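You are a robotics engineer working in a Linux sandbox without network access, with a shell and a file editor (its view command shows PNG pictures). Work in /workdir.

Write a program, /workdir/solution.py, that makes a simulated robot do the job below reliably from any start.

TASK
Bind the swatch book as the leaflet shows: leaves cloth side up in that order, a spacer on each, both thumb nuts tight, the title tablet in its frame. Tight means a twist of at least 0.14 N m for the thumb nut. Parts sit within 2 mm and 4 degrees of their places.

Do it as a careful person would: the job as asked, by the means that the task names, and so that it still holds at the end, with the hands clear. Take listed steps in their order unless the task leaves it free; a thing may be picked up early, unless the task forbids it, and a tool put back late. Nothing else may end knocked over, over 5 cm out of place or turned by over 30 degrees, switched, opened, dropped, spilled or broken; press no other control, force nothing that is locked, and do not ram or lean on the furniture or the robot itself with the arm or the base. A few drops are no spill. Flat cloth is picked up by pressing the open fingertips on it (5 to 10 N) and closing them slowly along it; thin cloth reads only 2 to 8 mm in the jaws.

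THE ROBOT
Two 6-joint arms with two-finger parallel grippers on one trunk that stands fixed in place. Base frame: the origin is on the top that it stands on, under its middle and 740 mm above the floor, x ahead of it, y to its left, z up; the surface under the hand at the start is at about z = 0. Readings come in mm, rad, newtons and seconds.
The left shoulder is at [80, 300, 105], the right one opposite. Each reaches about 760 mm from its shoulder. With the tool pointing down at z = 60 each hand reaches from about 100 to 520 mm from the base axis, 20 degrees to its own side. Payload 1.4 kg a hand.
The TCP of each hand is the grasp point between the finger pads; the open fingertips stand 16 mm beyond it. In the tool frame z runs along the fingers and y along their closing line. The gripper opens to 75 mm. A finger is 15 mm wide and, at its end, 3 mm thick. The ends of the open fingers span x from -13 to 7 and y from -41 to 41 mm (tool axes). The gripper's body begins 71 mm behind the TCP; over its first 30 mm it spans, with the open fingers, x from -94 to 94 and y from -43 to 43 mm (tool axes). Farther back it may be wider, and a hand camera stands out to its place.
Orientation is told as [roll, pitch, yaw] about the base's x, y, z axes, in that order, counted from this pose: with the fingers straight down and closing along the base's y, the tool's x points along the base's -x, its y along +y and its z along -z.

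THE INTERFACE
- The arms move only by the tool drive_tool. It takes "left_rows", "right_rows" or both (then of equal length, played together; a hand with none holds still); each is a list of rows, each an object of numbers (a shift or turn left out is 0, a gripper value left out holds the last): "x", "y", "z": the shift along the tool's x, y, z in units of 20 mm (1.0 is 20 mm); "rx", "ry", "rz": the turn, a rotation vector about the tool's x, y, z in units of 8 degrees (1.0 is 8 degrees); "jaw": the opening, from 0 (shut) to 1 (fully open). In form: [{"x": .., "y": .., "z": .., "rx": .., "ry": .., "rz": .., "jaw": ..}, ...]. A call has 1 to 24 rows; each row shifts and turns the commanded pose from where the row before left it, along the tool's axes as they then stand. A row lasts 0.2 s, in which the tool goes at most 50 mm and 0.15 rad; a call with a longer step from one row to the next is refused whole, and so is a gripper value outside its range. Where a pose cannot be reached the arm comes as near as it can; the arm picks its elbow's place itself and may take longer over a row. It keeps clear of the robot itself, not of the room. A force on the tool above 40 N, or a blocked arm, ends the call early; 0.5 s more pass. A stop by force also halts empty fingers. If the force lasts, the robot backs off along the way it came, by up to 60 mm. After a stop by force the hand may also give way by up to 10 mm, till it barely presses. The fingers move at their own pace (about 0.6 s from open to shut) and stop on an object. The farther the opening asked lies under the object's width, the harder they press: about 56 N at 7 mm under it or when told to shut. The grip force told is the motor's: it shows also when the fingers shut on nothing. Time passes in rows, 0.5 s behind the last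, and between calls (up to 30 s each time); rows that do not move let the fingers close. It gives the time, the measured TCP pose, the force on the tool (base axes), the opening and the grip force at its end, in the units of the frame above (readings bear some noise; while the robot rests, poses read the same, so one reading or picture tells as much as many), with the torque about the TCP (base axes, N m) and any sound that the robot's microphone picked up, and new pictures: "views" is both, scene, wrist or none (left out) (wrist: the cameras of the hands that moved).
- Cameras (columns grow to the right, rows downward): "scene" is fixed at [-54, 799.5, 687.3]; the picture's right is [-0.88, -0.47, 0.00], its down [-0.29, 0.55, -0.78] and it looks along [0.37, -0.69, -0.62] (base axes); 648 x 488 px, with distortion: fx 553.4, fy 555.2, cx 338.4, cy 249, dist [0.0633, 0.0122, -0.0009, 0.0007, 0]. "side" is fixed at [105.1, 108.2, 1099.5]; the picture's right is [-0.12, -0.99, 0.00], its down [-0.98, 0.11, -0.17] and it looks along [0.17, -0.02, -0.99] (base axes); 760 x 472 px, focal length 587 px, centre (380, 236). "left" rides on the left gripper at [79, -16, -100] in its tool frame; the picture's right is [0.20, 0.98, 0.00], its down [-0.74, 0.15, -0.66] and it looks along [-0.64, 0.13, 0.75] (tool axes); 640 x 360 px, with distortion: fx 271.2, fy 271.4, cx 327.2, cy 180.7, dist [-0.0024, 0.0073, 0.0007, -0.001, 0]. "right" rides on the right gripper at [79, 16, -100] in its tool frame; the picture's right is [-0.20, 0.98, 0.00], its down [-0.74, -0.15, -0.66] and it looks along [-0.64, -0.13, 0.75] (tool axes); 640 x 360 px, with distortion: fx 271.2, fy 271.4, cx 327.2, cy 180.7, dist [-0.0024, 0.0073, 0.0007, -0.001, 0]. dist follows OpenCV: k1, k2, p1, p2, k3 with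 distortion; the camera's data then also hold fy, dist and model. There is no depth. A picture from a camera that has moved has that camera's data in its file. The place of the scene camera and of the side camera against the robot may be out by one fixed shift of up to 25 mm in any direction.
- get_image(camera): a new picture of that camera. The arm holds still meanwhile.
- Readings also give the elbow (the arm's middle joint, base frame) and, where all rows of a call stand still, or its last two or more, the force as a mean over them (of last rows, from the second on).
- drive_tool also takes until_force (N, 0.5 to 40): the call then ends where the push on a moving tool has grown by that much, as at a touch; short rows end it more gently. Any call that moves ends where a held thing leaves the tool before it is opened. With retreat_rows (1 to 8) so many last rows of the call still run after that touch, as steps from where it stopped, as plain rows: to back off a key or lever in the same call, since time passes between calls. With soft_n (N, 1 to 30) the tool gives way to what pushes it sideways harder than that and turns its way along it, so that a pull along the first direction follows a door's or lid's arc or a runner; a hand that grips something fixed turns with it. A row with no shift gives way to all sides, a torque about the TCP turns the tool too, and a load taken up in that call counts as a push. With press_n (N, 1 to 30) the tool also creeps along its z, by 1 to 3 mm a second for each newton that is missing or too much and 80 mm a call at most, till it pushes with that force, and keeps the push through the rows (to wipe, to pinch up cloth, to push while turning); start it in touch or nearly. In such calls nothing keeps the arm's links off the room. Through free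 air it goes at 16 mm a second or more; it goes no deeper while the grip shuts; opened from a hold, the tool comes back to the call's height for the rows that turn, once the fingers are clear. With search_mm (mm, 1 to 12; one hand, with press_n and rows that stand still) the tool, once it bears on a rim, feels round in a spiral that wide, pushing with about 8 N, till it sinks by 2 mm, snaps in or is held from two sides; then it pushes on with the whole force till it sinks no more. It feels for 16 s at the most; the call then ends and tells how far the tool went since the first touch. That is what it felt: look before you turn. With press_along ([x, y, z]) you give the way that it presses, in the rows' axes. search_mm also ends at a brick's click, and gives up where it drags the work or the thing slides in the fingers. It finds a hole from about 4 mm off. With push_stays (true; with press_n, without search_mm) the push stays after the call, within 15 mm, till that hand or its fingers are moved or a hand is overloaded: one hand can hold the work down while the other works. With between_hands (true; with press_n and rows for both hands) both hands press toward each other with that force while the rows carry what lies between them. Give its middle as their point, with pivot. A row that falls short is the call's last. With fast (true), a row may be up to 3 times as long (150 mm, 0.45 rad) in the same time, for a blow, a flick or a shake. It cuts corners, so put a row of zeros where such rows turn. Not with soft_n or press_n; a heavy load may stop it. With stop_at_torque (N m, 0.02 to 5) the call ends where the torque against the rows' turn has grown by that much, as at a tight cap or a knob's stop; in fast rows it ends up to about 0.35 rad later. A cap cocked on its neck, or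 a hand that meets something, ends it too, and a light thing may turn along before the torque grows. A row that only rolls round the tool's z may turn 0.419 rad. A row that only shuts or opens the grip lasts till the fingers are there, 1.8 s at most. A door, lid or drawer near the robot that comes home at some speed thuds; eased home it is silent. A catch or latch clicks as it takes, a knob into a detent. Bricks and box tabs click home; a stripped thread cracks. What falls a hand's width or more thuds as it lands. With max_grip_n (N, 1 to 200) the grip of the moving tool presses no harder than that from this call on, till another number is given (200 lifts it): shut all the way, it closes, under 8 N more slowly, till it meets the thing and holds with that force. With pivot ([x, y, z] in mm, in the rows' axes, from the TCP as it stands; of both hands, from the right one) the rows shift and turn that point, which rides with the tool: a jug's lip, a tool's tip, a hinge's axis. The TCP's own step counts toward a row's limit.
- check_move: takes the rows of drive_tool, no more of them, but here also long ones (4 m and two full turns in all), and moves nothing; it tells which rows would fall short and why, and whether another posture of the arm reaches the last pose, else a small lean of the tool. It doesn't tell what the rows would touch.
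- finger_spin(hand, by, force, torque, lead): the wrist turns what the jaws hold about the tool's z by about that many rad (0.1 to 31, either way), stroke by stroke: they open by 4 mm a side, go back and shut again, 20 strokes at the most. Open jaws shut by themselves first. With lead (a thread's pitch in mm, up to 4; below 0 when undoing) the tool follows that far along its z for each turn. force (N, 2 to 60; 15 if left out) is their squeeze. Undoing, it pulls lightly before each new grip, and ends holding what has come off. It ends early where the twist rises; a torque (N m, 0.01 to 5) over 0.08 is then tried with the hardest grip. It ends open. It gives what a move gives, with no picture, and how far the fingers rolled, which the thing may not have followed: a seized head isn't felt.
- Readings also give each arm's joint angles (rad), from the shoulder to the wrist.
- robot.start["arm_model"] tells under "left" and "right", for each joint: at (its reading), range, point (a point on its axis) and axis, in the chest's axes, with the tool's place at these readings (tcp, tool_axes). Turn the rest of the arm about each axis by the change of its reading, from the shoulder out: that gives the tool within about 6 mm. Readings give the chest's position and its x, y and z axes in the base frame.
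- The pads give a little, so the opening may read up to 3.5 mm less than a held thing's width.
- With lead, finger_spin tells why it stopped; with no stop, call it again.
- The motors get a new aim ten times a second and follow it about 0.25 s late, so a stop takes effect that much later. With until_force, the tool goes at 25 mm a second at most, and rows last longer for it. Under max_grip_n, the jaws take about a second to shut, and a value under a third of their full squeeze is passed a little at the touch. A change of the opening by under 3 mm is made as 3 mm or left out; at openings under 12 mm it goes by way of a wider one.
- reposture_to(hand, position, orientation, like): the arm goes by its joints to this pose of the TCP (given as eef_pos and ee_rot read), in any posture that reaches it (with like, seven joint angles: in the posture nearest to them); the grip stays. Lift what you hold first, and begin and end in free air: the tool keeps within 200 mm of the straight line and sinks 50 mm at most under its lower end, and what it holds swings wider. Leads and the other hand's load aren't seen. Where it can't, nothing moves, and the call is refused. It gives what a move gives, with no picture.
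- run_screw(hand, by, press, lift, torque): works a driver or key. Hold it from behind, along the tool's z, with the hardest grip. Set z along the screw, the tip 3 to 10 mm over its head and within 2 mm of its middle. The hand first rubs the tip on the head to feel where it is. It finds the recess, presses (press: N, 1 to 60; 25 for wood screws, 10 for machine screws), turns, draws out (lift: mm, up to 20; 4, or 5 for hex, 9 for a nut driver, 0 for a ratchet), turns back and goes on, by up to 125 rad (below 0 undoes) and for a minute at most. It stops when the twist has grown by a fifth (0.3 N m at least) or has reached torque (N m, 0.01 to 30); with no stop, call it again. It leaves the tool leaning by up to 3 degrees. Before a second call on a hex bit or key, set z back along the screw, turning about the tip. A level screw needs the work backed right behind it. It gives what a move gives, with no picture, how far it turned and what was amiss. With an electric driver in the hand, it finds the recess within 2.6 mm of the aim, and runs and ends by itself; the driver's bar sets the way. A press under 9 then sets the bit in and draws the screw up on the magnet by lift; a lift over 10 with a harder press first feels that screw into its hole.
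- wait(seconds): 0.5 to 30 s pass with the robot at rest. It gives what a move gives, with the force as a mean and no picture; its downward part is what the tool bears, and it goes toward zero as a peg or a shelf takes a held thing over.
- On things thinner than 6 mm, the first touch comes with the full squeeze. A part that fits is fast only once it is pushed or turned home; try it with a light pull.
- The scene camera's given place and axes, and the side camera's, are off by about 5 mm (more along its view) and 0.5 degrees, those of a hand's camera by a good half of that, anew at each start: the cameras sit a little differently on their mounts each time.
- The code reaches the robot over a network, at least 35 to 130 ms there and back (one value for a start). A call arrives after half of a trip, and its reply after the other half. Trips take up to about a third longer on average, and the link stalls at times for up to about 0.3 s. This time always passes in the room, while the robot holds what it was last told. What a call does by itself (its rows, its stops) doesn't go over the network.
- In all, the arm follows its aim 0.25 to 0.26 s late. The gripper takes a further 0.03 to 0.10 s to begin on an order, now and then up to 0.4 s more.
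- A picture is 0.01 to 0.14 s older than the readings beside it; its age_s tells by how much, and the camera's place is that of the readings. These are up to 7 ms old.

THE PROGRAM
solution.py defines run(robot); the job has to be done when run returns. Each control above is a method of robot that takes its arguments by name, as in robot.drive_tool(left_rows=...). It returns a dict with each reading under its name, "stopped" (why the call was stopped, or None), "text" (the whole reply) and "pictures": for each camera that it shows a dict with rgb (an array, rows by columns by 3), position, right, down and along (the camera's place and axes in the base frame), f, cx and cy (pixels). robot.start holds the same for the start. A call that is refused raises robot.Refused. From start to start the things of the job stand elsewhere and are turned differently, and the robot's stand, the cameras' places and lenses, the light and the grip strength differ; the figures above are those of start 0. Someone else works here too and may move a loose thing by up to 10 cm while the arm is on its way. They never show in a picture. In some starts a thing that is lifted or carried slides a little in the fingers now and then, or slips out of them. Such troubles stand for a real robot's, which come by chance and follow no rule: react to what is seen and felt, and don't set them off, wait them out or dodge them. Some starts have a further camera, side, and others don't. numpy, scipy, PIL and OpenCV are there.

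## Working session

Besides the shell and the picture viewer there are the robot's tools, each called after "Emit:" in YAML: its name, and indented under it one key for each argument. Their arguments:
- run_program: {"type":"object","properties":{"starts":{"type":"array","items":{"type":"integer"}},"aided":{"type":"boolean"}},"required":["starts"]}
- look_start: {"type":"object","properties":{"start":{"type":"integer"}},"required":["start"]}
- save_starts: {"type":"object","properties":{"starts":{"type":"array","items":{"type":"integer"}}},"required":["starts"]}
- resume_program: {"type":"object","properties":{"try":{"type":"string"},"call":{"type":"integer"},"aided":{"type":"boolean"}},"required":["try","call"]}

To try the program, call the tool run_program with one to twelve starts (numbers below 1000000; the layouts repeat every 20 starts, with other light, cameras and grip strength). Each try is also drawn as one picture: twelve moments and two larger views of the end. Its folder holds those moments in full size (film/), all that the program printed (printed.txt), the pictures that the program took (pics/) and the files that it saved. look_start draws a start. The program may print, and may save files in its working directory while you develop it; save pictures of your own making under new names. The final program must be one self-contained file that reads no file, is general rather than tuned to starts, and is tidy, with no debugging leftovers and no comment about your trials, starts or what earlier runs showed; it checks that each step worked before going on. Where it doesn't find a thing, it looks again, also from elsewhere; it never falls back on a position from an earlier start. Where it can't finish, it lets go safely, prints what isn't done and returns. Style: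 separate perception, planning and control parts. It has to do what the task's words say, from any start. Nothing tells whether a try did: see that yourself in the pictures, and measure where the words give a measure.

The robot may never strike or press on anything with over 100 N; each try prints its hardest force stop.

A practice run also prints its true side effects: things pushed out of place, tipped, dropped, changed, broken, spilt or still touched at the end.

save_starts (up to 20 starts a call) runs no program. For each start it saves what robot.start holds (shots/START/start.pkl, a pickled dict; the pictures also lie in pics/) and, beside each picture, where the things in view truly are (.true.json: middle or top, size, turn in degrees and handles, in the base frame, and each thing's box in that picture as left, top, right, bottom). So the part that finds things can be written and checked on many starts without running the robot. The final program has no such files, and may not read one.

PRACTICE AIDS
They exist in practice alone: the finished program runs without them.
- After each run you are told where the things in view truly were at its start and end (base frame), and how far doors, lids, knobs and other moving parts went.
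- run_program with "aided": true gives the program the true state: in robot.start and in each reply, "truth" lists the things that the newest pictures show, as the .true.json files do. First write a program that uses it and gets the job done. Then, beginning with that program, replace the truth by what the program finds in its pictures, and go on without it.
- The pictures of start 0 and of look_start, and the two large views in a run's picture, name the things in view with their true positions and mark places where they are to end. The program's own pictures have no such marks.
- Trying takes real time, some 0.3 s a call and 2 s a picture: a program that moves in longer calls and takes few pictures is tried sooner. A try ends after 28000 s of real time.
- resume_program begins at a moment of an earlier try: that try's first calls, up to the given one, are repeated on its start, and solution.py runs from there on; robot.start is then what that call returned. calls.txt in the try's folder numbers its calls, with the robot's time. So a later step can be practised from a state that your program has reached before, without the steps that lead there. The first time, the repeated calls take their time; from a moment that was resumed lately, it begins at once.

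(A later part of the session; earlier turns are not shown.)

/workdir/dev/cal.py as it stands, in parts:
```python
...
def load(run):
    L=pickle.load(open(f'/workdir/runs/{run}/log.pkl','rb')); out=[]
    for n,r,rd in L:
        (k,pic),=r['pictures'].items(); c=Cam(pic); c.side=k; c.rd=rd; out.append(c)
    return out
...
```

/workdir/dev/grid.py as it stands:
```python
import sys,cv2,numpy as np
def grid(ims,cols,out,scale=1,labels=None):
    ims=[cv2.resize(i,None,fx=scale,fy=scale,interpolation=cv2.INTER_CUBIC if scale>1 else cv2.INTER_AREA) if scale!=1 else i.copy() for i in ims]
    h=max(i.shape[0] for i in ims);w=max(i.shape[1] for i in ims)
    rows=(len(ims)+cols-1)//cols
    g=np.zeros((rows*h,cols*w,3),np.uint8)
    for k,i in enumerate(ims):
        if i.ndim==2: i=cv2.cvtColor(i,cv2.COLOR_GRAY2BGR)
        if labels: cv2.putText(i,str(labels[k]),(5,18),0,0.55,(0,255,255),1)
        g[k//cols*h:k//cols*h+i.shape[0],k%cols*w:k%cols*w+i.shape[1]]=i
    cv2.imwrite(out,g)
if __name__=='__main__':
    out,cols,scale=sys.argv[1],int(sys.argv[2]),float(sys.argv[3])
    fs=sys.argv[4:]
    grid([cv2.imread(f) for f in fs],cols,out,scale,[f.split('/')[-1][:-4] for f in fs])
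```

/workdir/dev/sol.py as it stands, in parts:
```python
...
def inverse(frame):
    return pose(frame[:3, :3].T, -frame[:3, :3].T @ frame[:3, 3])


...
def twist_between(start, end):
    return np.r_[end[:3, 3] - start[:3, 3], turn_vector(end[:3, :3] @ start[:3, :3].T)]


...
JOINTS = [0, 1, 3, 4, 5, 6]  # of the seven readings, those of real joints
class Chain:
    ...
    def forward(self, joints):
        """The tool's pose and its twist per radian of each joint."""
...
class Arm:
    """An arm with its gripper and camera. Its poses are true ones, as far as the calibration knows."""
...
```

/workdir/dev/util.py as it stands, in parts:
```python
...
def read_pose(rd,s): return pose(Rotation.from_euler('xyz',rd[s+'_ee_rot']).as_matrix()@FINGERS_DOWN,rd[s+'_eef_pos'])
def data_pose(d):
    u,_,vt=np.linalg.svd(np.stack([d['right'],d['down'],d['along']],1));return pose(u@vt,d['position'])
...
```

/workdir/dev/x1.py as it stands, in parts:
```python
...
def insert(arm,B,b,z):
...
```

Emit:
run_program:
  starts: [0,1,2]
  aided: true

```text
start 0: the program ran to its end; ended at 197 s after 164 calls; force stops 0; side effects: none; picture: runs/012_start0/film.png
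truly, at the start (base frame, mm): red swatch leaf middle [410.0, -215.0, 17.0], turned 0.0 degrees; card spacer middle [255.0, 470.0, 16.0], turned -90.0 degrees; yellow swatch leaf middle [410.0, 305.0, 17.0], turned 0.0 degrees; card spacer middle [255.0, 360.0, 16.0], turned -90.0 degrees; green swatch leaf middle [410.0, -305.0, 17.0], turned 0.0 degrees; card spacer middle [255.0, 250.0, 16.0], turned -90.0 degrees; blue swatch leaf middle [410.0, 485.0, 17.0], turned 0.0 degrees; card spacer middle [255.0, -180.0, 16.0], turned -90.0 degrees; purple swatch leaf middle [410.0, 395.0, 17.0], turned 0.0 degrees; card spacer middle [255.0, -290.0, 16.0], turned -90.0 degrees; front cover middle [412.0, -125.0, 18.0], turned 0.0 degrees; title tablet middle [455.0, 170.0, 17.0], turned -90.0 degrees; thumb nut middle [472.0, 90.0, 13.0], turned 7.0 degrees; thumb nut middle [391.0, 118.0, 13.0], turned 172.0 degrees; binding board middle [370.0, 90.0, 7.0], turned -90.0 degrees; back cover middle [330.0, 88.0, 28.0], turned -90.0 degrees
truly, at the end (base frame, mm): red swatch leaf middle [410.0, -215.0, 17.0], turned 0.0 degrees; card spacer middle [255.0, 470.0, 16.0], turned -90.0 degrees; yellow swatch leaf middle [410.0, 305.0, 17.0], turned 0.0 degrees; card spacer middle [255.0, 360.0, 16.0], turned -90.0 degrees; green swatch leaf middle [410.0, -305.0, 17.0], turned 0.0 degrees; card spacer middle [255.0, 250.0, 16.0], turned -90.0 degrees; blue swatch leaf middle [410.0, 485.0, 17.0], turned 0.0 degrees; card spacer middle [255.0, -180.0, 16.0], turned -90.0 degrees; purple swatch leaf middle [410.0, 395.0, 17.0], turned 0.0 degrees; card spacer middle [255.0, -290.0, 16.0], turned -90.0 degrees; front cover middle [412.0, -125.0, 18.0], turned 0.0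 degrees; title tablet middle [455.0, 170.0, 17.0], turned -90.0 degrees; thumb nut middle [472.0, 90.0, 13.0], turned 7.0 degrees; thumb nut middle [391.0, 118.0, 13.0], turned 172.0 degrees; back cover middle [330.0, 88.0, 28.0], turned -90.0 degrees; binding board middle [370.0, 90.0, 7.0], turned -90.0 degrees

start 1: the program ran to its end; ended at 197 s after 164 calls; force stops 0; side effects: none; picture: runs/012_start1/film.png
truly, at the start (base frame, mm): red swatch leaf middle [410.0, -315.0, 17.0], turned 0.0 degrees; card spacer middle [255.0, 370.0, 16.0], turned -90.0 degrees; yellow swatch leaf middle [410.0, 205.0, 17.0], turned 0.0 degrees; card spacer middle [255.0, 260.0, 16.0], turned -90.0 degrees; green swatch leaf middle [410.0, -405.0, 17.0], turned 0.0 degrees; card spacer middle [255.0, 150.0, 16.0], turned -90.0 degrees; blue swatch leaf middle [410.0, 385.0, 17.0], turned 0.0 degrees; card spacer middle [255.0, -280.0, 16.0], turned -90.0 degrees; purple swatch leaf middle [410.0, 295.0, 17.0], turned 0.0 degrees; card spacer middle [255.0, -390.0, 16.0], turned -90.0 degrees; front cover middle [412.0, -225.0, 18.0], turned 0.0 degrees; title tablet middle [455.0, 70.0, 17.0], turned -90.0 degrees; thumb nut middle [405.0, 113.0, 13.0], turned 116.0 degrees; thumb nut middle [220.0, -100.0, 13.0], turned -71.0 degrees; binding board middle [370.0, -10.0, 7.0], turned -90.0 degrees; back cover middle [330.0, -12.0, 28.0], turned -90.0 degrees
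truly, at the end (base frame, mm): red swatch leaf middle [410.0, -315.0, 17.0], turned 0.0 degrees; card spacer middle [255.0, 370.0, 16.0], turned -90.0 degrees; yellow swatch leaf middle [410.0, 205.0, 17.0], turned 0.0 degrees; card spacer middle [255.0, 260.0, 16.0], turned -90.0 degrees; green swatch leaf middle [410.0, -405.0, 17.0], turned 0.0 degrees; card spacer middle [255.0, 150.0, 16.0], turned -90.0 degrees; blue swatch leaf middle [410.0, 385.0, 17.0], turned 0.0 degrees; card spacer middle [255.0, -280.0, 16.0], turned -90.0 degrees; purple swatch leaf middle [410.0, 295.0, 17.0], turned 0.0 degrees; card spacer middle [255.0, -390.0, 16.0], turned -90.0 degrees; front cover middle [412.0, -225.0, 18.0], turned 0.0 degrees; title tablet middle [455.0, 70.0, 17.0], turned -90.0 degrees; thumb nut middle [405.0, 113.0, 13.0], turned 116.0 degrees; thumb nut middle [220.0, -100.0, 13.0], turned -71.0 degrees; binding board middle [370.0, -10.0, 7.0], turned -90.0 degrees; back cover middle [330.0, -12.0, 28.0], turned -90.0 degrees

start 2: the program ran to its end; ended at 195 s after 164 calls; force stops 0; side effects: none; picture: runs/012_start2/film.png
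truly, at the start (base frame, mm): red swatch leaf middle [410.0, -215.0, 17.0], turned 0.0 degrees; card spacer middle [255.0, 470.0, 16.0], turned -90.0 degrees; yellow swatch leaf middle [410.0, 305.0, 17.0], turned 0.0 degrees; card spacer middle [255.0, 360.0, 16.0], turned -90.0 degrees; green swatch leaf middle [410.0, -305.0, 17.0], turned 0.0 degrees; card spacer middle [255.0, 250.0, 16.0], turned -90.0 degrees; blue swatch leaf middle [410.0, 485.0, 17.0], turned 0.0 degrees; card spacer middle [255.0, -180.0, 16.0], turned -90.0 degrees; purple swatch leaf middle [410.0, 395.0, 17.0], turned 0.0 degrees; card spacer middle [255.0, -290.0, 16.0], turned -90.0 degrees; front cover middle [412.0, -125.0, 18.0], turned 0.0 degrees; title tablet middle [455.0, 170.0, 17.0], turned -90.0 degrees; thumb nut middle [272.0, 45.0, 13.0], turned 175.0 degrees; thumb nut middle [239.0, -64.0, 13.0], turned -173.0 degrees; binding board middle [370.0, 90.0, 7.0], turned -90.0 degrees; back cover middle [330.0, 88.0, 28.0], turned -90.0 degrees
truly, at the end (base frame, mm): red swatch leaf middle [410.0, -215.0, 17.0], turned 0.0 degrees; card spacer middle [255.0, 470.0, 16.0], turned -90.0 degrees; yellow swatch leaf middle [410.0, 305.0, 17.0], turned 0.0 degrees; card spacer middle [255.0, 360.0, 16.0], turned -90.0 degrees; green swatch leaf middle [410.0, -305.0, 17.0], turned 0.0 degrees; card spacer middle [255.0, 250.0, 16.0], turned -90.0 degrees; blue swatch leaf middle [410.0, 485.0, 17.0], turned 0.0 degrees; card spacer middle [255.0, -180.0, 16.0], turned -90.0 degrees; purple swatch leaf middle [410.0, 395.0, 17.0], turned 0.0 degrees; card spacer middle [255.0, -290.0, 16.0], turned -90.0 degrees; front cover middle [412.0, -125.0, 18.0], turned 0.0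 degrees; title tablet middle [455.0, 170.0, 17.0], turned -90.0 degrees; thumb nut middle [272.0, 45.0, 13.0], turned 175.0 degrees; thumb nut middle [239.0, -64.0, 13.0], turned -173.0 degrees; back cover middle [330.0, 88.0, 28.0], turned -90.0 degrees; binding board middle [370.0, 90.0, 7.0], turned -90.0 degrees
```

```bash
cd /workdir/dev && ls -la ../runs/012*/L.pkl && python - <<'E'
from util import *
L=pickle.load(open('../runs/012_start0/L.pkl','rb'))
qp=L[0]['q'];cp=L[0]['qc']
for k,l in enumerate(L[:82]):
    print(k,'p%2d s%d'%(l['pace'],l['still']),'J' if l['jaw'] else ' ','dc',(l['qc']-cp)*1e3,'dq',(l['q']-qp)*1e3,'off',(l['qc']-l['q'])*1e3,'xyz',twist_between(l['read'],l['cmd'])[:3]);qp=l['q'];cp=l['qc']
E
```

```text
-rw-r--r-- 1 agent agent 93015 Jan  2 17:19 ../runs/012_start0/L.pkl
-rw-r--r-- 1 agent agent 93015 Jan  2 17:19 ../runs/012_start1/L.pkl
-rw-r--r-- 1 agent agent 93015 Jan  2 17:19 ../runs/012_start2/L.pkl
0 p25 s1   dc [0. 0. 0. 0. 0. 0.] dq [0. 0. 0. 0. 0. 0.] off [ 2.89 -5.17  1.72  1.84  1.17  1.09] xyz [-1.1 -0.1  1.2]
1 p 4 s1   dc [ 0.    0.39  7.45 -7.83  0.    0.  ] dq [ 0.9   0.62  4.38 -5.01 -0.    0.9 ] off [ 1.99 -5.4   4.78 -0.99  1.17  0.2 ] xyz [-1.   0.2  0.5]
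2 p 4 s1   dc [-0.    0.44  7.4  -7.83 -0.   -0.  ] dq [-0.21  1.61  6.27 -5.9   1.03 -0.21] off [ 2.2  -6.58  5.9  -2.91  0.14  0.41] xyz [-1.  -0.1  0.5]
3 p 4 s1   dc [ 0.    0.5   7.32 -7.81  0.    0.  ] dq [ 0.53 -0.53  7.02 -6.49 -0.    0.52] off [ 1.68 -5.55  6.2  -4.24  0.15 -0.11] xyz [-0.7 -0.1  0.1]
4 p 4 s1   dc [ 0.    0.55  7.26 -7.81  0.    0.  ] dq [ 0.27 -1.38  6.54 -8.76  0.15  0.27] off [ 1.41 -3.62  6.91 -3.29 -0.   -0.38] xyz [-1.   0.2 -0.6]
5 p 4 s1   dc [ 0.    0.61  7.18 -7.8  -0.    0.  ] dq [ 0.23 -0.14 13.25 -9.52 -0.16  0.23] off [ 1.18 -2.87  0.85 -1.57  0.15 -0.61] xyz [ 0.  -0.4  0.6]
6 p 4 s1   dc [-0.    0.67  7.12 -7.78  0.   -0.  ] dq [-0.43 -0.43  0.98 -4.15  0.15 -0.43] off [ 1.61 -1.77  6.99 -5.21 -0.   -0.19] xyz [-0.7 -0.1 -1.2]
7 p 4 s1   dc [ 0.    0.73  7.05 -7.78 -0.    0.  ] dq [ 1.75 -0.42  7.34 -8.1  -1.61 -0.25] off [-0.13 -0.62  6.7  -4.89  1.61  0.07] xyz [-0.3  0.6 -1.4]
8 p 4 s1   dc [-0.    0.8   6.97 -7.77 -0.    0.  ] dq [-0.35  0.8  10.9  -8.91  0.44 -0.35] off [ 0.22 -0.63  2.77 -3.76  1.17  0.42] xyz [ 0.2  0.  -0.5]
9 p 4 s1   dc [ 0.   -0.81 -6.95  7.76 -0.   -0.  ] dq [-0.52  0.38 -0.52  2.12  1.03 -0.52] off [ 0.74 -1.82 -3.66  1.88  0.14  0.94] xyz [ 0.3 -0.5  1.4]
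10 p 4 s1   dc [-0.   -0.73 -7.05  7.78  0.    0.  ] dq [ 0.31  0.02 -7.6   7.58 -0.    0.31] off [ 0.43 -2.57 -3.11  2.08  0.15  0.63] xyz [ 0.2 -0.3  1.5]
11 p 4 s1   dc [-0.   -0.67 -7.12  7.79 -0.    0.  ] dq [-1.65 -0.45 -7.8   8.25 -0.    0.35] off [ 2.08 -2.8  -2.43  1.62  0.15  0.28] xyz [-0.1 -0.7  1.4]
12 p 4 s1   dc [-0.   -0.61 -7.19  7.8   0.   -0.  ] dq [ 1.61  0.45 -8.13  7.67  0.   -0.39] off [ 0.48 -3.86 -1.49  1.75  0.15  0.68] xyz [-0.1 -0.1  1.5]
13 p 4 s1   dc [ 0.   -0.58 -7.24  7.81  0.    0.  ] dq [ 0.39 -0.66 -4.16  7.02 -0.37  0.39] off [ 0.09 -3.78 -4.56  2.53  0.52  0.29] xyz [ 0.5 -0.3  2.2]
14 p 4 s1   dc [-0.   -0.48 -7.35  7.82 -0.    0.  ] dq [-0.27 -0.17 -9.9   9.48 -0.81 -0.27] off [ 0.36 -4.09 -2.01  0.88  1.32  0.56] xyz [ 0.3 -0.1  1.7]
15 p 4 s1   dc [-0.   -0.45 -7.38  7.83 -0.   -0.  ] dq [-0.56 -0.76 -5.62  6.97  0.81 -0.56] off [ 0.92 -3.77 -3.78  1.73  0.51  1.12] xyz [ 0.3 -0.5  2. ]
16 p 4 s1   dc [ 0.   -0.38 -7.46  7.84  0.01  0.  ] dq [ 0.81 -2.53 -4.78  7.31 -0.    0.81] off [ 0.11 -1.63 -6.46  2.27  0.52  0.31] xyz [ 0.9 -0.6  2. ]
17 p 4 s1   dc [-1.76  3.14 -3.91  0.77  0.   -1.76] dq [-1.45  0.48 -5.51  0.83 -0.66  0.54] off [-0.2   1.03 -4.86  2.21  1.18 -1.99] xyz [ 0.8 -0.2  0.9]
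18 p 4 s1   dc [-1.75  3.13 -3.91  0.78 -0.   -1.75] dq [-0.83  0.97 -4.73  0.97 -0.44 -0.83] off [-1.12  3.19 -4.04  2.02  1.61 -2.92] xyz [0.9 0.2 0.1]
19 p 4 s1   dc [-1.74  3.13 -3.94  0.81 -0.   -1.74] dq [-2.58  3.14 -7.9   4.76 -0.   -2.58] off [-0.28  3.19 -0.08 -1.93  1.62 -2.08] xyz [ 0.7  0.  -0.9]
20 p 4 s1   dc [-1.74  3.13 -3.93  0.8   0.01 -1.74] dq [ 1.34  3.42  0.43 -1.05  0.45 -0.66] off [-3.36  2.9  -4.44 -0.08  1.18 -3.15] xyz [1.7 0.4 0.2]
21 p 4 s1   dc [-1.73  3.14 -3.96  0.81 -0.   -1.73] dq [-1.27  2.45 -3.88 -0.19  1.17 -1.27] off [-3.82  3.59 -4.52  0.92  0.   -3.61] xyz [1.5 0.5 0. ]
22 p 4 s1   dc [ 1.73 -3.13  3.94 -0.81 -0.    1.73] dq [ 1.14 -0.09  0.11 -0.03  0.    0.14] off [-3.23  0.55 -0.69  0.14  0.   -2.02] xyz [0.7 0.8 0. ]
23 p 4 s1   dc [ 1.73 -3.13  3.93 -0.8  -0.    1.73] dq [-0.56 -0.3   0.77 -0.47 -0.    0.44] off [-0.94 -2.28  2.47 -0.19 -0.   -0.73] xyz [-0.3  0.6  0.1]
24 p 4 s1   dc [ 1.74 -3.13  3.93 -0.79 -0.    1.74] dq [ 1.24 -1.8   1.47  1.95 -1.17  0.24] off [-0.44 -3.61  4.93 -2.93  1.17  0.77] xyz [-0.3  0.6 -0.1]
25 p 4 s1   dc [ 1.75 -3.12  3.92 -0.8  -0.    1.75] dq [ 1.24 -0.26  0.32 -0.07 -0.    1.24] off [ 0.07 -6.48  8.53 -3.66  1.17  1.28] xyz [-1.   0.9 -0.1]
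26 p 4 s1   dc [ 1.76 -3.12  3.89 -0.77  0.    1.76] dq [ 2.1  -3.72  5.46 -1.74 -0.    2.1 ] off [-0.27 -5.88  6.96 -2.69  1.17  0.93] xyz [-0.8  0.9  0.1]
27 p 4 s1   dc [-2.42 -2.27  2.84 -0.57  0.   -2.42] dq [-1.91  0.4   3.03 -1.44  1.03 -0.91] off [-0.78 -8.55  6.78 -1.82  0.15 -0.57] xyz [-0.9  1.   0.9]
28 p 4 s1   dc [-2.42 -2.26  2.8  -0.54  0.01 -2.42] dq [-0.11 -4.43  4.75 -0.32  0.   -0.11] off [-3.09 -6.38  4.83 -2.04  0.16 -2.88] xyz [0.  1.3 0.7]
29 p 4 s1   dc [-2.45 -2.25  2.78 -0.54 -0.01 -2.46] dq [-0.92 -0.35  0.04  0.31  0.01 -2.92] off [-4.62 -8.28  7.57 -2.89  0.13 -2.42] xyz [-0.2  2.   0.6]
30 p 4 s1   dc [-2.43 -2.23  2.79 -0.54  0.01 -2.43] dq [-4.22 -3.04  3.39 -0.35  0.01 -2.22] off [-2.83 -7.48  6.97 -3.08  0.14 -2.63] xyz [-0.3  1.4  0.5]
31 p 4 s1   dc [-2.46 -2.23  2.75 -0.52 -0.   -2.46] dq [-3.14 -4.32  4.97 -0.65  0.01 -3.14] off [-2.16 -5.39  4.74 -2.94  0.12 -1.96] xyz [0.  0.9 0.4]
32 p 4 s1   dc [ 2.45  2.23 -2.77  0.53 -0.01  2.45] dq [ 1.38  0.78 -2.16  1.38  0.   -0.62] off [-1.09 -3.94  4.13 -3.78  0.11  1.11] xyz [0.  0.4 0.1]
33 p 4 s1   dc [ 2.44  2.24 -2.78  0.54 -0.    2.44] dq [ 0.85  0.2  -1.04  0.03  0.58  0.85] off [ 0.5  -1.9   2.4  -3.28 -0.47  2.7 ] xyz [-0.1 -0.3 -0.1]
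34 p 4 s1   dc [ 2.44  2.24 -2.77  0.53  0.    2.44] dq [ 0.99 -1.54 -0.03 -1.22 -0.46  0.99] off [ 1.96  1.87 -0.34 -1.53 -0.    4.16] xyz [-0.1 -0.8 -0.5]
35 p 4 s1   dc [ 2.43  2.25 -2.8   0.54 -0.01  2.43] dq [ 1.34  1.32 -2.83  3.13 -1.17  1.34] off [ 3.05  2.8  -0.31 -4.12  1.16  5.25] xyz [ 0.3 -1.3 -0.8]
36 p 4 s1   dc [ 2.42  2.27 -2.83  0.56  0.01  2.42] dq [ 2.74  3.93 -6.03 -0.69 -0.45  2.74] off [ 2.72  1.14  2.9  -2.86  1.62  4.92] xyz [-0.5 -0.5 -1. ]
37 p 8 s3   dc [-28.29 -13.33   9.33   3.31 -22.55  17.24] dq [-22.8   -4.78   4.35   2.79 -16.78  19.11] off [-2.77 -7.41  7.88 -2.34 -4.15  3.05] xyz [-1.32  1.    0.15]
38 p25 s3   dc [  97.91  -34.78   77.29 -103.24   75.65   43.11] dq [  95.57  -32.32   73.32 -100.46   68.81   42.11] off [-0.43 -9.87 11.84 -5.12  2.7   4.05] xyz [-1.24  1.65  0.07]
39 p 3 s0   dc [ -40.76   62.39 -114.01  132.52  -22.06   16.52] dq [-36.11  49.7  -99.21 123.8  -18.02  24.55] off [-5.08  2.82 -2.97  3.6  -1.35 -3.97] xyz [ 0.76  1.24 -0.08]
40 p25 s1   dc [ -57.67  -63.95   80.66  -77.4   -34.58 -121.57] dq [ -57.84  -61.16   80.04  -78.43  -30.82 -118.55] off [-4.91  0.03 -2.35  4.63 -5.11 -7.  ] xyz [0.12 0.93 0.44]
41 p25 s3   dc [ 37.53  56.37 -81.69  80.96   2.32  30.59] dq [ 33.03  51.12 -74.32  79.76  -2.2   22.67] off [-0.42  5.29 -9.72  5.84 -0.59  0.92] xyz [ 0.81 -0.59  0.81]
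42 p25 s1   dc [-52.52  56.48   9.32 -11.61  18.29  -1.81] dq [-46.72  55.23   1.    -7.14  19.14   1.84] off [-6.21  6.54 -1.4   1.38 -1.44 -2.73] xyz [ 0.84  1.53 -1.59]
43 p25 s3   dc [ 38.31 -60.49   9.39 -13.83 -14.07   6.22] dq [ 31.81 -52.47  12.67 -13.71  -9.9    2.26] off [ 0.29 -1.48 -4.68  1.26 -5.61  1.22] xyz [ 0.06 -1.34  1.3 ]
44 p25 s0   dc [ 26.37  68.43 -94.26  50.59  -5.2  -10.77] dq [ 25.6   62.22 -92.43  49.88 -10.17  -5.3 ] off [ 1.07  4.74 -6.51  1.97 -0.64 -4.25] xyz [ 0.86 -1.08  0.05]
45 p 4 s0 J dc [-0.01 -0.01  0.02 -0.01 -0.01 -0.  ] dq [ 1.77 -0.73  1.5  -3.8   0.84  2.75] off [-0.71  5.46 -8.    5.75 -1.48 -7.  ] xyz [ 0.76 -0.38  0.25]
46 p 3 s0   dc [-60.54  39.61 -53.41  25.36 -36.98  26.15] dq [-57.8   47.58 -66.41  34.1  -35.35  18.2 ] off [-3.45 -2.5   5.   -2.98 -3.11  0.94] xyz [-0.21  0.84 -0.51]
47 p 8 s3   dc [  55.75 -128.08  172.61  -83.26   51.46   29.52] dq [  48.87 -121.42  168.95  -82.79   45.95   32.75] off [ 3.43 -9.16  8.66 -3.45  2.4  -2.29] xyz [-1.31  0.26  0.65]
48 p25 s0   dc [-18.35  20.56 -42.71  16.63  -6.8  -41.4 ] dq [ -9.79   8.   -32.72  12.79  -3.77 -37.83] off [-5.13  3.4  -1.33  0.39 -0.64 -5.86] xyz [ 1.21  1.15 -0.69]
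49 p25 s0   dc [ 31.34 -42.58  61.38  -6.19  46.14  94.49] dq [ 23.66 -34.76  57.38  -6.32  41.29  89.41] off [ 2.54 -4.43  2.68  0.52  4.21 -0.78] xyz [-0.58  0.4   0.81]
50 p25 s0   dc [-25.1   41.8  -37.31 -10.29 -49.05 -86.33] dq [-14.6   37.72 -35.53  -6.86 -37.38 -80.31] off [-7.95 -0.35  0.89 -2.91 -7.45 -6.8 ] xyz [ 1.17  0.86 -0.45]
51 p 3 s3   dc [  1.8  -27.44  22.25  -7.43   2.77  12.95] dq [ -5.77 -15.86  13.06  -3.16  -3.02   4.2 ] off [ -0.39 -11.93  10.08  -7.18  -1.66   1.94] xyz [-0.9   0.41  0.87]
52 p 3 s0   dc [  26.92   87.69 -117.73   30.6   -23.69   15.25] dq [  28.22   79.56 -112.15   26.54  -19.26   20.26] off [-1.69 -3.8   4.5  -3.12 -6.09 -3.07] xyz [-0.49 -0.1  -0.14]
53 p25 s3   dc [-31.4  -38.98  53.53   6.57  19.2  -16.64] dq [-30.66 -37.73  55.17   1.59   8.21 -15.69] off [-2.43 -5.05  2.86  1.86  4.9  -4.01] xyz [0.08 2.02 1.06]
54 p 4 s0 J dc [-0.01 -0.    0.   -0.02 -0.   -0.02] dq [-3.34  0.13 -0.17  0.05  0.04 -3.34] off [ 0.9  -5.19  3.03  1.79  4.86 -0.69] xyz [-0.62  1.12  1.06]
55 p 3 s3   dc [  6.14 -85.94 143.74 -91.3  -46.34 -25.42] dq [  8.68 -82.44 140.93 -85.35 -32.1  -21.22] off [-1.64 -8.69  5.84 -4.16 -9.38 -4.89] xyz [-0.87 -0.55  0.7 ]
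56 p 8 s1   dc [ 20.26  54.47 -94.08  89.99  81.8   76.49] dq [ 17.68  42.06 -83.77  81.83  69.73  68.96] off [ 0.94  3.73 -4.48  4.    2.69  2.64] xyz [ 0.17 -0.02  0.19]
57 p 8 s1   dc [-26.34  -0.47   4.83 -30.94 -35.87 -61.88] dq [-23.18   8.44  -9.88 -18.63 -30.   -52.55] off [-2.22 -5.18 10.23 -8.31 -3.17 -6.69] xyz [-0.17  0.53 -1.16]
58 p 8 s0   dc [ 28.43  52.49 -65.19  23.62 -45.66  16.73] dq [ 22.56  45.36 -58.93  18.76 -47.87   8.81] off [ 3.65  1.95  3.98 -3.46 -0.96  1.22] xyz [-0.89 -1.02 -1.59]
59 p25 s0   dc [-11.77 -57.97 134.01 -85.71  55.88 -42.77] dq [ -5.41 -44.81 129.69 -87.17  55.69 -33.63] off [ -2.7  -11.21   8.3   -2.    -0.77  -7.92] xyz [-0.61  1.58  1.25]
60 p 3 s1   dc [-25.    33.72 -97.09  74.21 -23.77  15.76] dq [-26.11  19.9  -85.18  69.27 -23.79   7.75] off [-1.6   2.6  -3.6   2.94 -0.76  0.09] xyz [0.34 0.21 0.11]
61 p 8 s1   dc [-11.07  -3.01 -14.78  11.93   7.99  -6.59] dq [-12.04   2.04 -17.59  13.23   5.36  -0.98] off [-0.63 -2.46 -0.79  1.63  1.87 -5.52] xyz [0.34 0.55 1.  ]
62 p 3 s3   dc [ 31.97 -33.64   3.76 -25.37 -44.02  22.12] dq [ 27.07 -30.54  -2.62 -17.44 -41.16  19.22] off [ 4.27 -5.55  5.59 -6.3  -0.99 -2.62] xyz [-0.62 -1.34  0.19]
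63 p 4 s0 J dc [-0.01 -0.01  0.01 -0.01 -0.   -0.  ] dq [-0.81 -0.7   0.23 -1.49 -1.04 -0.7 ] off [ 5.07 -4.86  5.37 -4.82  0.04 -1.92] xyz [-0.92 -1.24  0.09]
64 p 8 s0   dc [ -1.52  25.98  46.88  12.88  80.92 -11.49] dq [  4.72  17.84  48.37   9.8   74.51 -11.84] off [-1.17  3.28  3.88 -1.74  6.45 -1.57] xyz [ 0.43  1.5  -1.57]
65 p25 s0   dc [-14.44 -12.71 -12.51  -9.34 -35.94  -2.97] dq [-11.35  -4.58  -6.09  -6.95 -24.27  -0.94] off [-4.25 -4.84 -2.54 -4.13 -5.22 -3.6 ] xyz [ 1.59 -0.51  1.65]
66 p 3 s1   dc [-23.98  29.87 -21.77 -23.91 -56.25   9.01] dq [-23.53  22.12 -27.12 -20.02 -52.52   9.11] off [-4.7   2.91  2.81 -8.02 -8.95 -3.7 ] xyz [ 1.06 -0.64 -1.93]
67 p 3 s1   dc [  9.91  -6.21 -12.22  18.25  52.27  -4.11] dq [  0.26  -1.46  -8.38   9.32  37.69 -10.38] off [ 4.95 -1.83 -1.03  0.91  5.63  2.56] xyz [-0.31 -0.63  0.99]
68 p25 s0   dc [ 25.77 -49.43  77.02  -4.23  24.25  -8.21] dq [ 28.87 -47.04  67.08  -1.65  32.34  -2.16] off [ 1.84 -4.22  8.9  -1.67 -2.46 -3.48] xyz [-1.87  0.3  -0.96]
69 p 3 s3   dc [-16.27  39.54 -52.68   2.31 -19.33   1.47] dq [-13.49  31.03 -47.72   8.12 -22.17   0.47] off [-0.94  4.28  3.94 -7.48  0.38 -2.48] xyz [ 0.97 -0.18 -2.32]
70 p 8 s3   dc [  8.26 -14.22  13.73  -5.7    4.3   14.2 ] dq [ 8.39 -5.74  9.24 -4.59  7.   13.39] off [-1.07 -4.19  8.43 -8.6  -2.31 -1.67] xyz [-0.05  0.03 -1.  ]
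71 p 8 s1   dc [ 20.34 -29.72  52.78 -49.52  10.43   4.  ] dq [ 17.32 -30.97  57.15 -50.     6.49   1.3 ] off [ 1.94 -2.95  4.07 -8.12  1.62  1.03] xyz [ 0.53 -0.85 -0.21]
72 p 4 s0 J dc [ 0.01 -0.01  0.03 -0.03  0.02  0.01] dq [ 0.7  -2.99  5.71 -5.86  2.57  6.66] off [ 1.26  0.03 -1.62 -2.29 -0.93 -5.62] xyz [ 0.73 -1.05  0.29]
73 p25 s0   dc [-41.39  34.61 -65.24  82.31 -30.11 -32.82] dq [-38.75  21.21 -58.3   77.31 -31.88 -34.89] off [-1.39 13.43 -8.55  2.72  0.85 -3.55] xyz [ 1.73 -0.42 -1.8 ]
74 p25 s0   dc [ 11.61   2.85 -15.07  -6.26   5.81  24.11] dq [  7.88   9.47 -18.61  -0.11   6.26  18.03] off [ 2.34  6.81 -5.01 -3.43  0.4   2.53] xyz [ 1.31 -1.82 -0.9 ]
75 p25 s0   dc [ -3.44 -38.46  69.27 -43.8   15.36 -16.  ] dq [ -0.53 -29.32  58.13 -40.21  13.15  -9.45] off [-0.57 -2.33  6.13 -7.02  2.6  -4.02] xyz [ 0.61  0.44 -0.81]
76 p 3 s3   dc [  9.5   34.78 -50.49  22.29  -4.87  22.75] dq [  7.13  22.82 -39.41  13.79  -0.26  18.14] off [ 1.79  9.62 -4.96  1.48 -2.01  0.59] xyz [ 0.27 -1.31 -1.69]
77 p 8 s0   dc [ 7.65 -4.64  6.    1.87  3.91 -6.47] dq [ 4.58 -1.35 -0.22  4.96  1.2  -2.44] off [ 4.86  6.33  1.26 -1.61  0.7  -3.44] xyz [-0.44 -1.28 -2.12]
78 p25 s0   dc [  18.29  -57.49   79.96 -113.01   46.19   24.6 ] dq [  15.3   -51.54   76.84 -110.41   43.5    14.28] off [ 7.85  0.39  4.39 -4.21  3.4   6.88] xyz [-1.28 -1.65 -1.11]
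79 p 8 s1   dc [-34.83  49.48 -58.74  98.48 -63.93 -28.71] dq [-28.12  43.94 -50.53  95.52 -58.69 -20.11] off [ 1.14  5.93 -3.82 -1.24 -1.84 -1.72] xyz [ 0.78 -1.3  -0.91]
80 p25 s1   dc [-21.2   39.68 -79.83  41.62 -36.61  12.93] dq [-19.56  44.85 -83.88  41.46 -31.75   8.99] off [-0.5   0.76  0.22 -1.09 -6.7   2.22] xyz [-0.48 -0.92 -0.49]
81 p 4 s0 J dc [-0.   -0.    0.01 -0.01 -0.   -0.  ] dq [-1.85  2.15 -4.16  3.92 -3.99  2.  ] off [ 1.34 -1.39  4.39 -5.01 -2.72  0.21] xyz [-0.38 -0.82 -0.79]
```

```bash
cd /workdir && cut -c1-200 runs/011_start0/printed.txt | head -32; python - <<'E'
import cv2,sys
sys.path.insert(0,'dev')
from grid import grid
import glob
fs=sorted(glob.glob('runs/011_start0/pics/*_left.png'));print(fs)
ims=[cv2.imread(f)[40:230,220:460] for f in fs[-6:]]
ims=[((i/255)**.6*255).astype('uint8') for i in ims]
grid(ims,3,'v/a.png',2.2,[f[-12:-9] for f in fs[-6:]])
E
```

```text
294 == pick left spacer t 349.0
  look 299 left tool [ 256.2 -177.3   60.4] innov [ 0.15  1.27 -4.26  0.8  -0.21 -0.04] n 442 sup 0.81 t0.2 F [0.6, -0.4, -0.7]
      measure spacer sup 0.65 [ 255.  -178.9   14.     0.    -0.   -90.1] d [-0.03  1.07  0.01 -0.   -0.   -0.12] mid [ 255.  -178.9   15.5] TRUE [255.0, -180.0, 16.0] yaw -90.0 tilt 0
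  look 301 left tool [ 255.5 -177.4   42.5] innov [ 0.61  0.33 -0.82  0.22  0.07 -0.04] n 401 sup 0.78 t0.1 F [2.2, -4.1, 0.4]
      measure spacer sup 0.63 [ 255.  -180.6   14.    -0.    -0.   -89.8] d [ 0.03 -1.63  0.    0.    0.    0.33] mid [ 255.  -180.6   15.5] TRUE [255.0, -180.0, 16.0] yaw -90.0 tilt 0
      jaws 305 53.1 32.6
  look 307 left tool [ 254.5 -178.3   45. ] innov [ 1.21  0.39 -0.46  0.08 -0.02 -0.01] n 295 sup 0.88 t0.2 F [-2.2, 5.5, -2.9]
      load spacer sup 0.59 [ 255.1 -179.9   33.8   -0.2    0.2  -89.5] dgrip [-0.53 -1.08 -0.87  0.   -0.02 -0.34] mid [ 255.1 -179.9   35.3] TRUE [255.0, -179.0, 36.0] yaw -90.0 tilt 0
307 == thread left spacer t 363.3
  look 310 left tool [329.3 147.4  87.6] innov [-0.58  0.01  0.95  0.23  0.01 -0.22] n 565 sup 0.90 t0.4 F [3.3, -1.8, 1.4]
      load spacer sup 0.55 [329.3 146.3  76.8  -0.    1.  -90.1] dgrip [ 0.29 -0.18 -0.3   0.12 -0.01  0.25] mid [329.3 146.2  78.3] TRUE [329.0, 146.0, 78.0] yaw -90.0 tilt 1
  look 315 left tool [330.1 149.8  63. ] innov [ 0.37  0.97 -0.36  0.11  0.05  0.01] n 663 sup 0.90 t0.4 F [0.9, -1.0, -1.0]
      load spacer sup 0.60 [330.1 148.6  52.2  -0.1   0.2 -90.2] dgrip [ 0.01 -0.08 -0.07  0.11  0.01  0.18] mid [330.1 148.6  53.7] TRUE [330.0, 148.0, 53.0] yaw -90.0 tilt 0
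  look 319 left tool [330.5 148.   64.4] innov [ 0.13  0.1  -0.08  0.1   0.11 -0.05] n 666 sup 0.91 t0.5 F [-0.4, 0.3, -0.4]
      load spacer sup 0.60 [330.3 146.6  53.6  -0.1  -0.1 -90.5] dgrip [ 0.02 -0.06  0.01  0.12 -0.01  0.04] mid [330.3 146.6  55.1] TRUE [330.0, 146.0, 55.0] yaw -90.0 tilt 0
  look 321 left tool [331.8 147.2  60.7] innov [ 0.25  0.24  0.01  0.05  0.04 -0.03] n 670 sup 0.91 t0.5 F [2.7, -1.7, 5.1]
      load spacer sup 0.65 [331.8 145.7  49.9   0.4  -0.2 -89.8] dgrip [-0.11 -0.    0.09 -0.05  0.09 -0.02] mid [331.8 145.7  51.5] TRUE [332.0, 146.0, 51.0] yaw -90.0 tilt 1
  look 325 left tool [330.4 148.9  64.5] innov [ 0.29  0.12  0.02  0.08  0.04 -0.06] n 669 sup 0.91 t0.5 F [-2.9, 0.1, -1.3]
      load spacer sup 0.61 [330.2 147.4  53.8  -0.1   0.1 -90.4] dgrip [ 0.06  0.02 -0.07  0.01  0.05  0.06] mid [330.2 147.4  55.3] TRUE [330.0, 147.0, 55.0] yaw -90.0 tilt 0
  look 327 left tool [332.2 147.8  60.9] innov [ 0.08  0.16  0.15  0.07  0.02 -0.03] n 692 sup 0.91 t0.4 F [1.0, -0.1, 5.9]
      load spacer sup 0.63 [332.1 146.4  50.1   0.6  -0.3 -89.9] dgrip [ 0.01 -0.03 -0.04 -0.01 -0.03 -0.01] mid [332.1 146.4  51.6] TRUE [332.0, 146.0, 51.0] yaw -90.0 tilt 1
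  look 330 left tool [330.7 148.9  63.7] innov [ 0.43  0.44 -0.35  0.15  0.05  0.06] n 672 sup 0.91 t0.4 F [-1.1, 1.3, -1.1]
      load spacer sup 0.62 [330.6 147.6  52.9  -0.2   0.3 -90.2] dgrip [-0.02  0.03  0.02  0.04  0.01 -0.04] mid [330.6 147.6  54.4] TRUE [331.0, 147.0, 54.0] yaw -90.0 tilt 0
  look 332 left tool [330.5 148.3  63.9] innov [ 0.47  0.47 -0.26  0.11  0.05 -0.  ] n 664 sup 0.90 t0.5 F [3.4, -1.4, 0.2]
      load spacer sup 0.62 [330.4 147.1  53.1  -0.1   0.1 -90.3] dgrip [ 0.01 -0.02 -0.03 -0.01 -0.02  0.02] mid [330.4 147.1  54.6] TRUE [330.0, 147.0, 54.0] yaw -90.0 tilt 0
  look 334 left tool [330.2 148.5  58.8] innov [-0.03 -0.06 -0.01  0.09  0.1  -0.05] n 707 sup 0.90 t0.5 F [3.0, -0.9, 4.7]
      load spacer sup 0.64 [330.1 147.2  48.1   0.1  -0.1 -89.9] dgrip [ 0.02  0.01 -0.01  0.02  0.01 -0.01] mid [330.1 147.2  49.6] TRUE [330.0, 147.0, 49.0] yaw -90.0 tilt 0
Traceback (most recent call last):
  File "solution.py", line 1259, in run
    else: dict(nut=H.screw,tablet=H.seat).get(name,H.thread)(arm,P.goal_for(part,goal,arm.grip));part.fitted=True
          ~~~~~~~~~~~~~~~~~~~~~~~~~~~~~~~~~~~~~~~~~~~~~~~~~~^^^^^^^^^^^^^^^^^^^^^^^^^^^^^^^^^^^^
  File "solution.py", line 1199, in g
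['runs/011_start0/pics/333_left.png', 'runs/011_start0/pics/338_left.png', 'runs/011_start0/pics/340_left.png', 'runs/011_start0/pics/347_left.png', 'runs/011_start0/pics/350_left.png', 'runs/011_start0/pics/355_left.png', 'runs/011_start0/pics/359_left.png', 'runs/011_start0/pics/361_left.png', 'runs/011_start0/pics/366_left.png', 'runs/011_start0/pics/368_left.png', 'runs/011_start0/pics/371_left.png', 'runs/011_start0/pics/373_left.png', 'runs/011_start0/pics/375_left.png']
```

View /workdir/v/a.png

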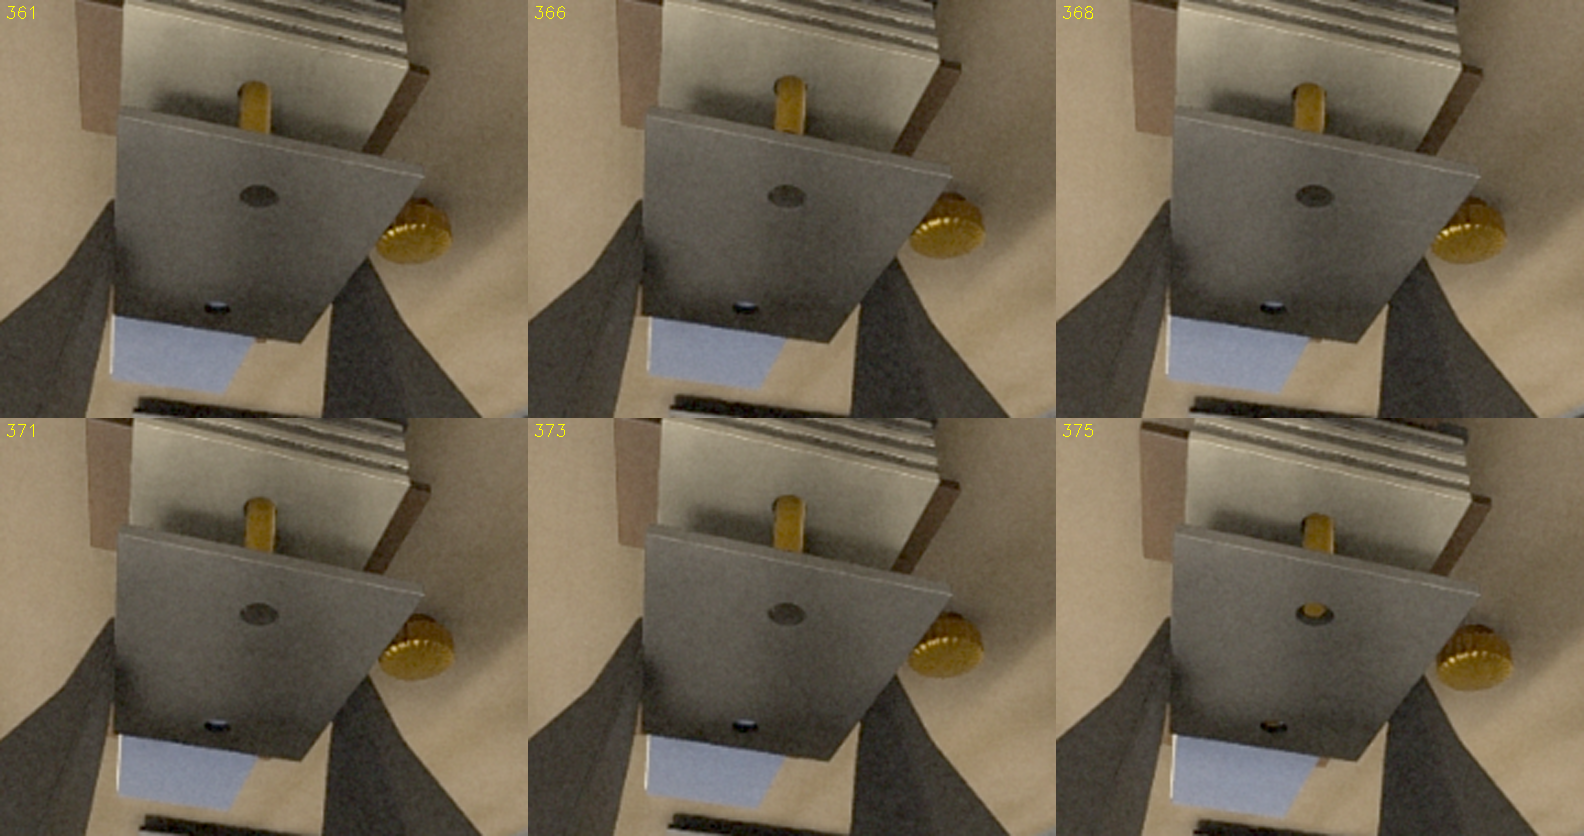

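```bash
cd /workdir/dev && cat > h1.py <<'E'
from util import *
from scipy.optimize import least_squares
for st in (0,1,2):
    L=pickle.load(open(f'../runs/012_start{st}/L.pkl','rb'))
    class R: start=pickle.load(open(f'/workdir/shots/{st}/start.pkl','rb'))
    ch=Arm(R,'left').chain
    for part in (L[:82],L[82:]):
        q=np.array([l['q'] for l in part]);qc=np.array([l['qc'] for l in part]);J=ch.forward(q[0])[1]
        slow=np.array([l['pace']<=8 for l in part])[1:]
        def pred(p,sim=False):
            c,d=p[:6],p[6:]
            if not sim: return np.clip(q[:-1],qc[1:]-c-d,qc[1:]-c+d)
            o=[q[0]]
            for k in range(1,len(q)): o.append(np.clip(o[-1],qc[k]-c-d,qc[k]-c+d))
            return np.array(o[1:])
        r=least_squares(lambda p:(pred(p,True)-q[1:]).ravel()*1e3,np.r_[(qc-q).mean(0),[.003]*6],x_scale=1e-3)
        e0=((qc[1:]-qc[:-1])-(q[1:]-q[:-1]))@J.T;e1=(pred(r.x,True)-q[1:])@J.T;e2=((qc-q)-(qc-q).mean(0))@J.T
        print(st,'c',r.x[:6]*1e3,'d',r.x[6:]*1e3,'\n   rel',e0.std(0)[:3],'abs',e2.std(0)[:3],'model',e1.std(0)[:3],'small steps',e1[:36].std(0)[:3],'slow',e1[36:][slow[36:]].std(0)[:3],'fast',e1[~slow].std(0)[:3])
E
python h1.py; python - <<'E'
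import pickle,sys
sys.path.insert(0,'/workdir/dev')
from util import *
l=pickle.load(open('/workdir/runs/004_start0/log.pkl','rb'));print(type(l),len(l),l[0].keys() if isinstance(l[0],dict) else [type(x) for x in l[0]])
E
```

```text
0 c [-0.69 -1.09  1.64 -1.51 -0.57 -1.61] d [2.17 4.47 3.49 2.22 2.92 2.32] 
   rel [0.89 0.97 1.18] abs [0.79 0.88 1.03] model [0.61 0.6  0.67] small steps [0.49 0.36 0.43] slow [0.6  0.68 0.78] fast [0.82 0.8  0.84]
0 c [ 1.99  1.62  0.04 -2.87 -0.96 -1.48] d [1.49 4.47 3.5  1.93 1.82 2.13] 
   rel [0.88 0.79 1.08] abs [0.68 0.67 1.  ] model [0.51 0.47 0.57] small steps [0.35 0.44 0.45] slow [0.59 0.46 0.72] fast [0.65 0.51 0.38]
1 c [ 0.11  1.29 -2.32 -0.63 -0.81 -0.85] d [1.97 5.01 2.44 2.25 3.36 2.5 ] 
   rel [0.86 1.   1.18] abs [0.85 0.86 1.04] model [0.73 0.8  0.84] small steps [0.6  0.46 0.72] slow [0.64 0.85 0.87] fast [0.96 1.1  1.  ]
1 c [ 2.24  2.58 -0.96 -0.9  -1.82  1.  ] d [1.67 4.42 3.33 2.08 3.52 2.87] 
   rel [0.89 0.75 1.2 ] abs [0.76 0.83 1.21] model [0.66 0.62 0.86] small steps [0.66 0.36 0.82] slow [0.66 0.69 0.87] fast [0.65 0.91 0.75]
2 c [ 0.83 -0.69  1.57 -0.18  0.33 -2.85] d [2.18 4.53 3.27 2.28 3.21 1.73] 
   rel [0.83 1.07 1.15] abs [0.75 0.78 0.95] model [0.53 0.56 0.55] small steps [0.32 0.41 0.43] slow [0.57 0.56 0.58] fast [0.69 0.75 0.69]
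2 c [ 2.42  1.97 -2.39 -0.92 -0.12 -2.03] d [1.86 4.99 2.8  1.74 3.3  2.22] 
   rel [0.7  0.79 1.31] abs [0.63 0.66 1.31] model [0.51 0.4  0.6 ] small steps [0.46 0.36 0.42] slow [0.56 0.34 0.61] fast [0.51 0.51 0.8 ]
<class 'list'> 33 [<class 'str'>, <class 'dict'>, <class 'dict'>]
```

```bash
cd /workdir/dev && python - <<'E'
from util import *
l=pickle.load(open('/workdir/runs/004_start0/log.pkl','rb'))
class R: start=pickle.load(open(f'/workdir/shots/0/start.pkl','rb'))
arms={s:Arm(R,s) for s in ('left','right')}
for s,rd,d in l[:33]:
    s='left' if 'left' in s else 'right' if 'right' in s else 'left'
    a=arms[s]
    try: j=np.array(rd[s+'_joint angles'])[JOINTS]
    except Exception as e: print(s,rd.keys());break
    rp=read_pose(rd,s);fk=a.chain.forward(j)[0];cp=data_pose(d)@inverse(a.told_mount)
    print(s,rp[:3,3],'fk-read',twist_between(rp,fk)*[1,1,1,1e3,1e3,1e3],'cam-read',twist_between(rp,cp)*[1,1,1,1e3,1e3,1e3],'fk-cam',twist_between(cp,fk)[:3])
E
```

```text
left dict_keys(['stopped', 'text', 'taken', 'pictures'])
```

```bash
cd /workdir/dev && python - <<'E'
from util import *
l=pickle.load(open('/workdir/runs/004_start0/log.pkl','rb'))
print([(x[0],list(x[1].keys())[:6],list(x[2].keys())[:6]) for x in l[:3]])
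l=pickle.load(open('/workdir/runs/003_start0/log.pkl','rb'))
print([(x[0],list(x[1].keys())[:6],list(x[2].keys())[:6]) for x in l[:3]])
print(l[0][1]['text'][:1500]); print(l[0][2].get('text'))
E
cat base.py | head -40
```

```text
[('a', ['stopped', 'text', 'taken', 'pictures'], ['stopped', 'text', 't', 'left_eef_pos', 'left_ee_rot', 'left_contact_force']), ('a', ['stopped', 'text', 'taken', 'pictures'], ['stopped', 'text', 't', 'left_eef_pos', 'left_ee_rot', 'left_contact_force']), ('a', ['stopped', 'text', 'taken', 'pictures'], ['stopped', 'text', 't', 'left_eef_pos', 'left_ee_rot', 'left_contact_force'])]
[('leaflet', ['stopped', 'text', 'taken', 'truth', 'pictures'], ['stopped', 'text', 't', 'left_eef_pos', 'left_ee_rot', 'left_contact_force']), ('leaflet', ['stopped', 'text', 'taken', 'truth', 'pictures'], ['stopped', 'text', 't', 'left_eef_pos', 'left_ee_rot', 'left_contact_force']), ('leaflet', ['stopped', 'text', 'taken', 'truth', 'pictures'], ['stopped', 'text', 't', 'left_eef_pos', 'left_ee_rot', 'left_contact_force'])]
taken
t: 5.2
left_eef_pos: [381.2, 119.5, 197.9]
left_ee_rot: [-0.002, -0.492, -0.3]
left_contact_force: [-3.2, 2.2, -3.3]
left_ft_torque: [-0.04, 0.01, -0.09]
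left_gripper_width: 75.0
left_grasp_force: 0.0
left_joint angles: [0.536, 0.12, 0.0, 1.435, 1.107, 1.681, 0.209]
left_elbow: [104.0, 274.0, 367.0]
right_eef_pos: [397.1, -297.7, 120.6]
right_ee_rot: [-0.002, 0.032, 0.004]
right_contact_force: [1.8, 0.0, 0.3]
right_ft_torque: [-0.01, -0.02, 0.02]
right_gripper_width: 75.0
right_grasp_force: 0.0
right_joint angles: [0.007, 0.461, 0.0, 1.281, 1.433, 1.573, 0.003]
right_elbow: [197.1, -298.9, 341.9]
left joints allow a turn about the tool's z of: [2.269, -1.92]
chest position: [-0.1, -0.1, 105.0]
chest axes: [[1.0, 0.0, 0.0], [0.0, 1.0, 0.0], [0.0, 0.0, 1.0]]
import numpy as np, pickle, cv2
from scipy.spatial.transform import Rotation as Rot
DOWN=np.diag([-1.,1.,-1.])
def R_of(rpy): return Rot.from_euler('xyz',rpy).as_matrix()@DOWN
def rpy_of(R): return Rot.from_matrix(R@DOWN.T).as_euler('xyz')
LOG=[]
class Arm:
    def __init__(s,robot,side):
        s.robot=robot; s.side=side; s.r=robot.start
    def pose(s): return np.array(s.r[s.side+'_eef_pos']),R_of(s.r[s.side+'_ee_rot'])
    def rows(s,p0,R0,p1,R1,step=30,rstep=0.12):
        rv=Rot.from_matrix(R0.T@R1).as_rotvec()
        n=int(max(1,np.ceil(np.linalg.norm(p1-p0)/step),np.ceil(np.linalg.norm(rv)/rstep)))
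        rows=[];R=R0
        for i in range(n):
            d=R.T@(p1-p0)/n/20; w=np.degrees(rv/n)/8
            rows.append(dict(x=d[0],y=d[1],z=d[2],rx=w[0],ry=w[1],rz=w[2]))
            R=R@Rot.from_rotvec(rv/n).as_matrix()
        return [{k:float(v) for k,v in r.items()} for r in rows]
    def drive(s,rows,**kw):
        s.r=s.robot.drive_tool(**{s.side+'_rows':rows},**kw); return s.r
    def go(s,p,rpy,step=30,**kw):
        p0,R0=s.pose()
        rows=s.rows(p0,R0,np.array(p,float),R_of(rpy),step)
        while rows:
            s.drive(rows[:24],**kw); rows=rows[24:]
        s.show('go %s %s'%(np.round(p,1),np.round(rpy,3)))
    def show(s,tag=''):
        r=s.r;k=s.side
        print(tag,'| t',r['t'],r[k+'_eef_pos'],r[k+'_ee_rot'],'F',r[k+'_contact_force'],'T',r[k+'_ft_torque'],'w',r[k+'_gripper_width'],r[k+'_grasp_force'],'q',r[k+'_joint angles'],r['stopped'])
    def snap(s,name,cam=None):
        r=s.robot.get_image(camera=cam or s.side)
        LOG.append((name,r,s.r)); return r
def dump(): pickle.dump(LOG,open('log.pkl','wb'))
```

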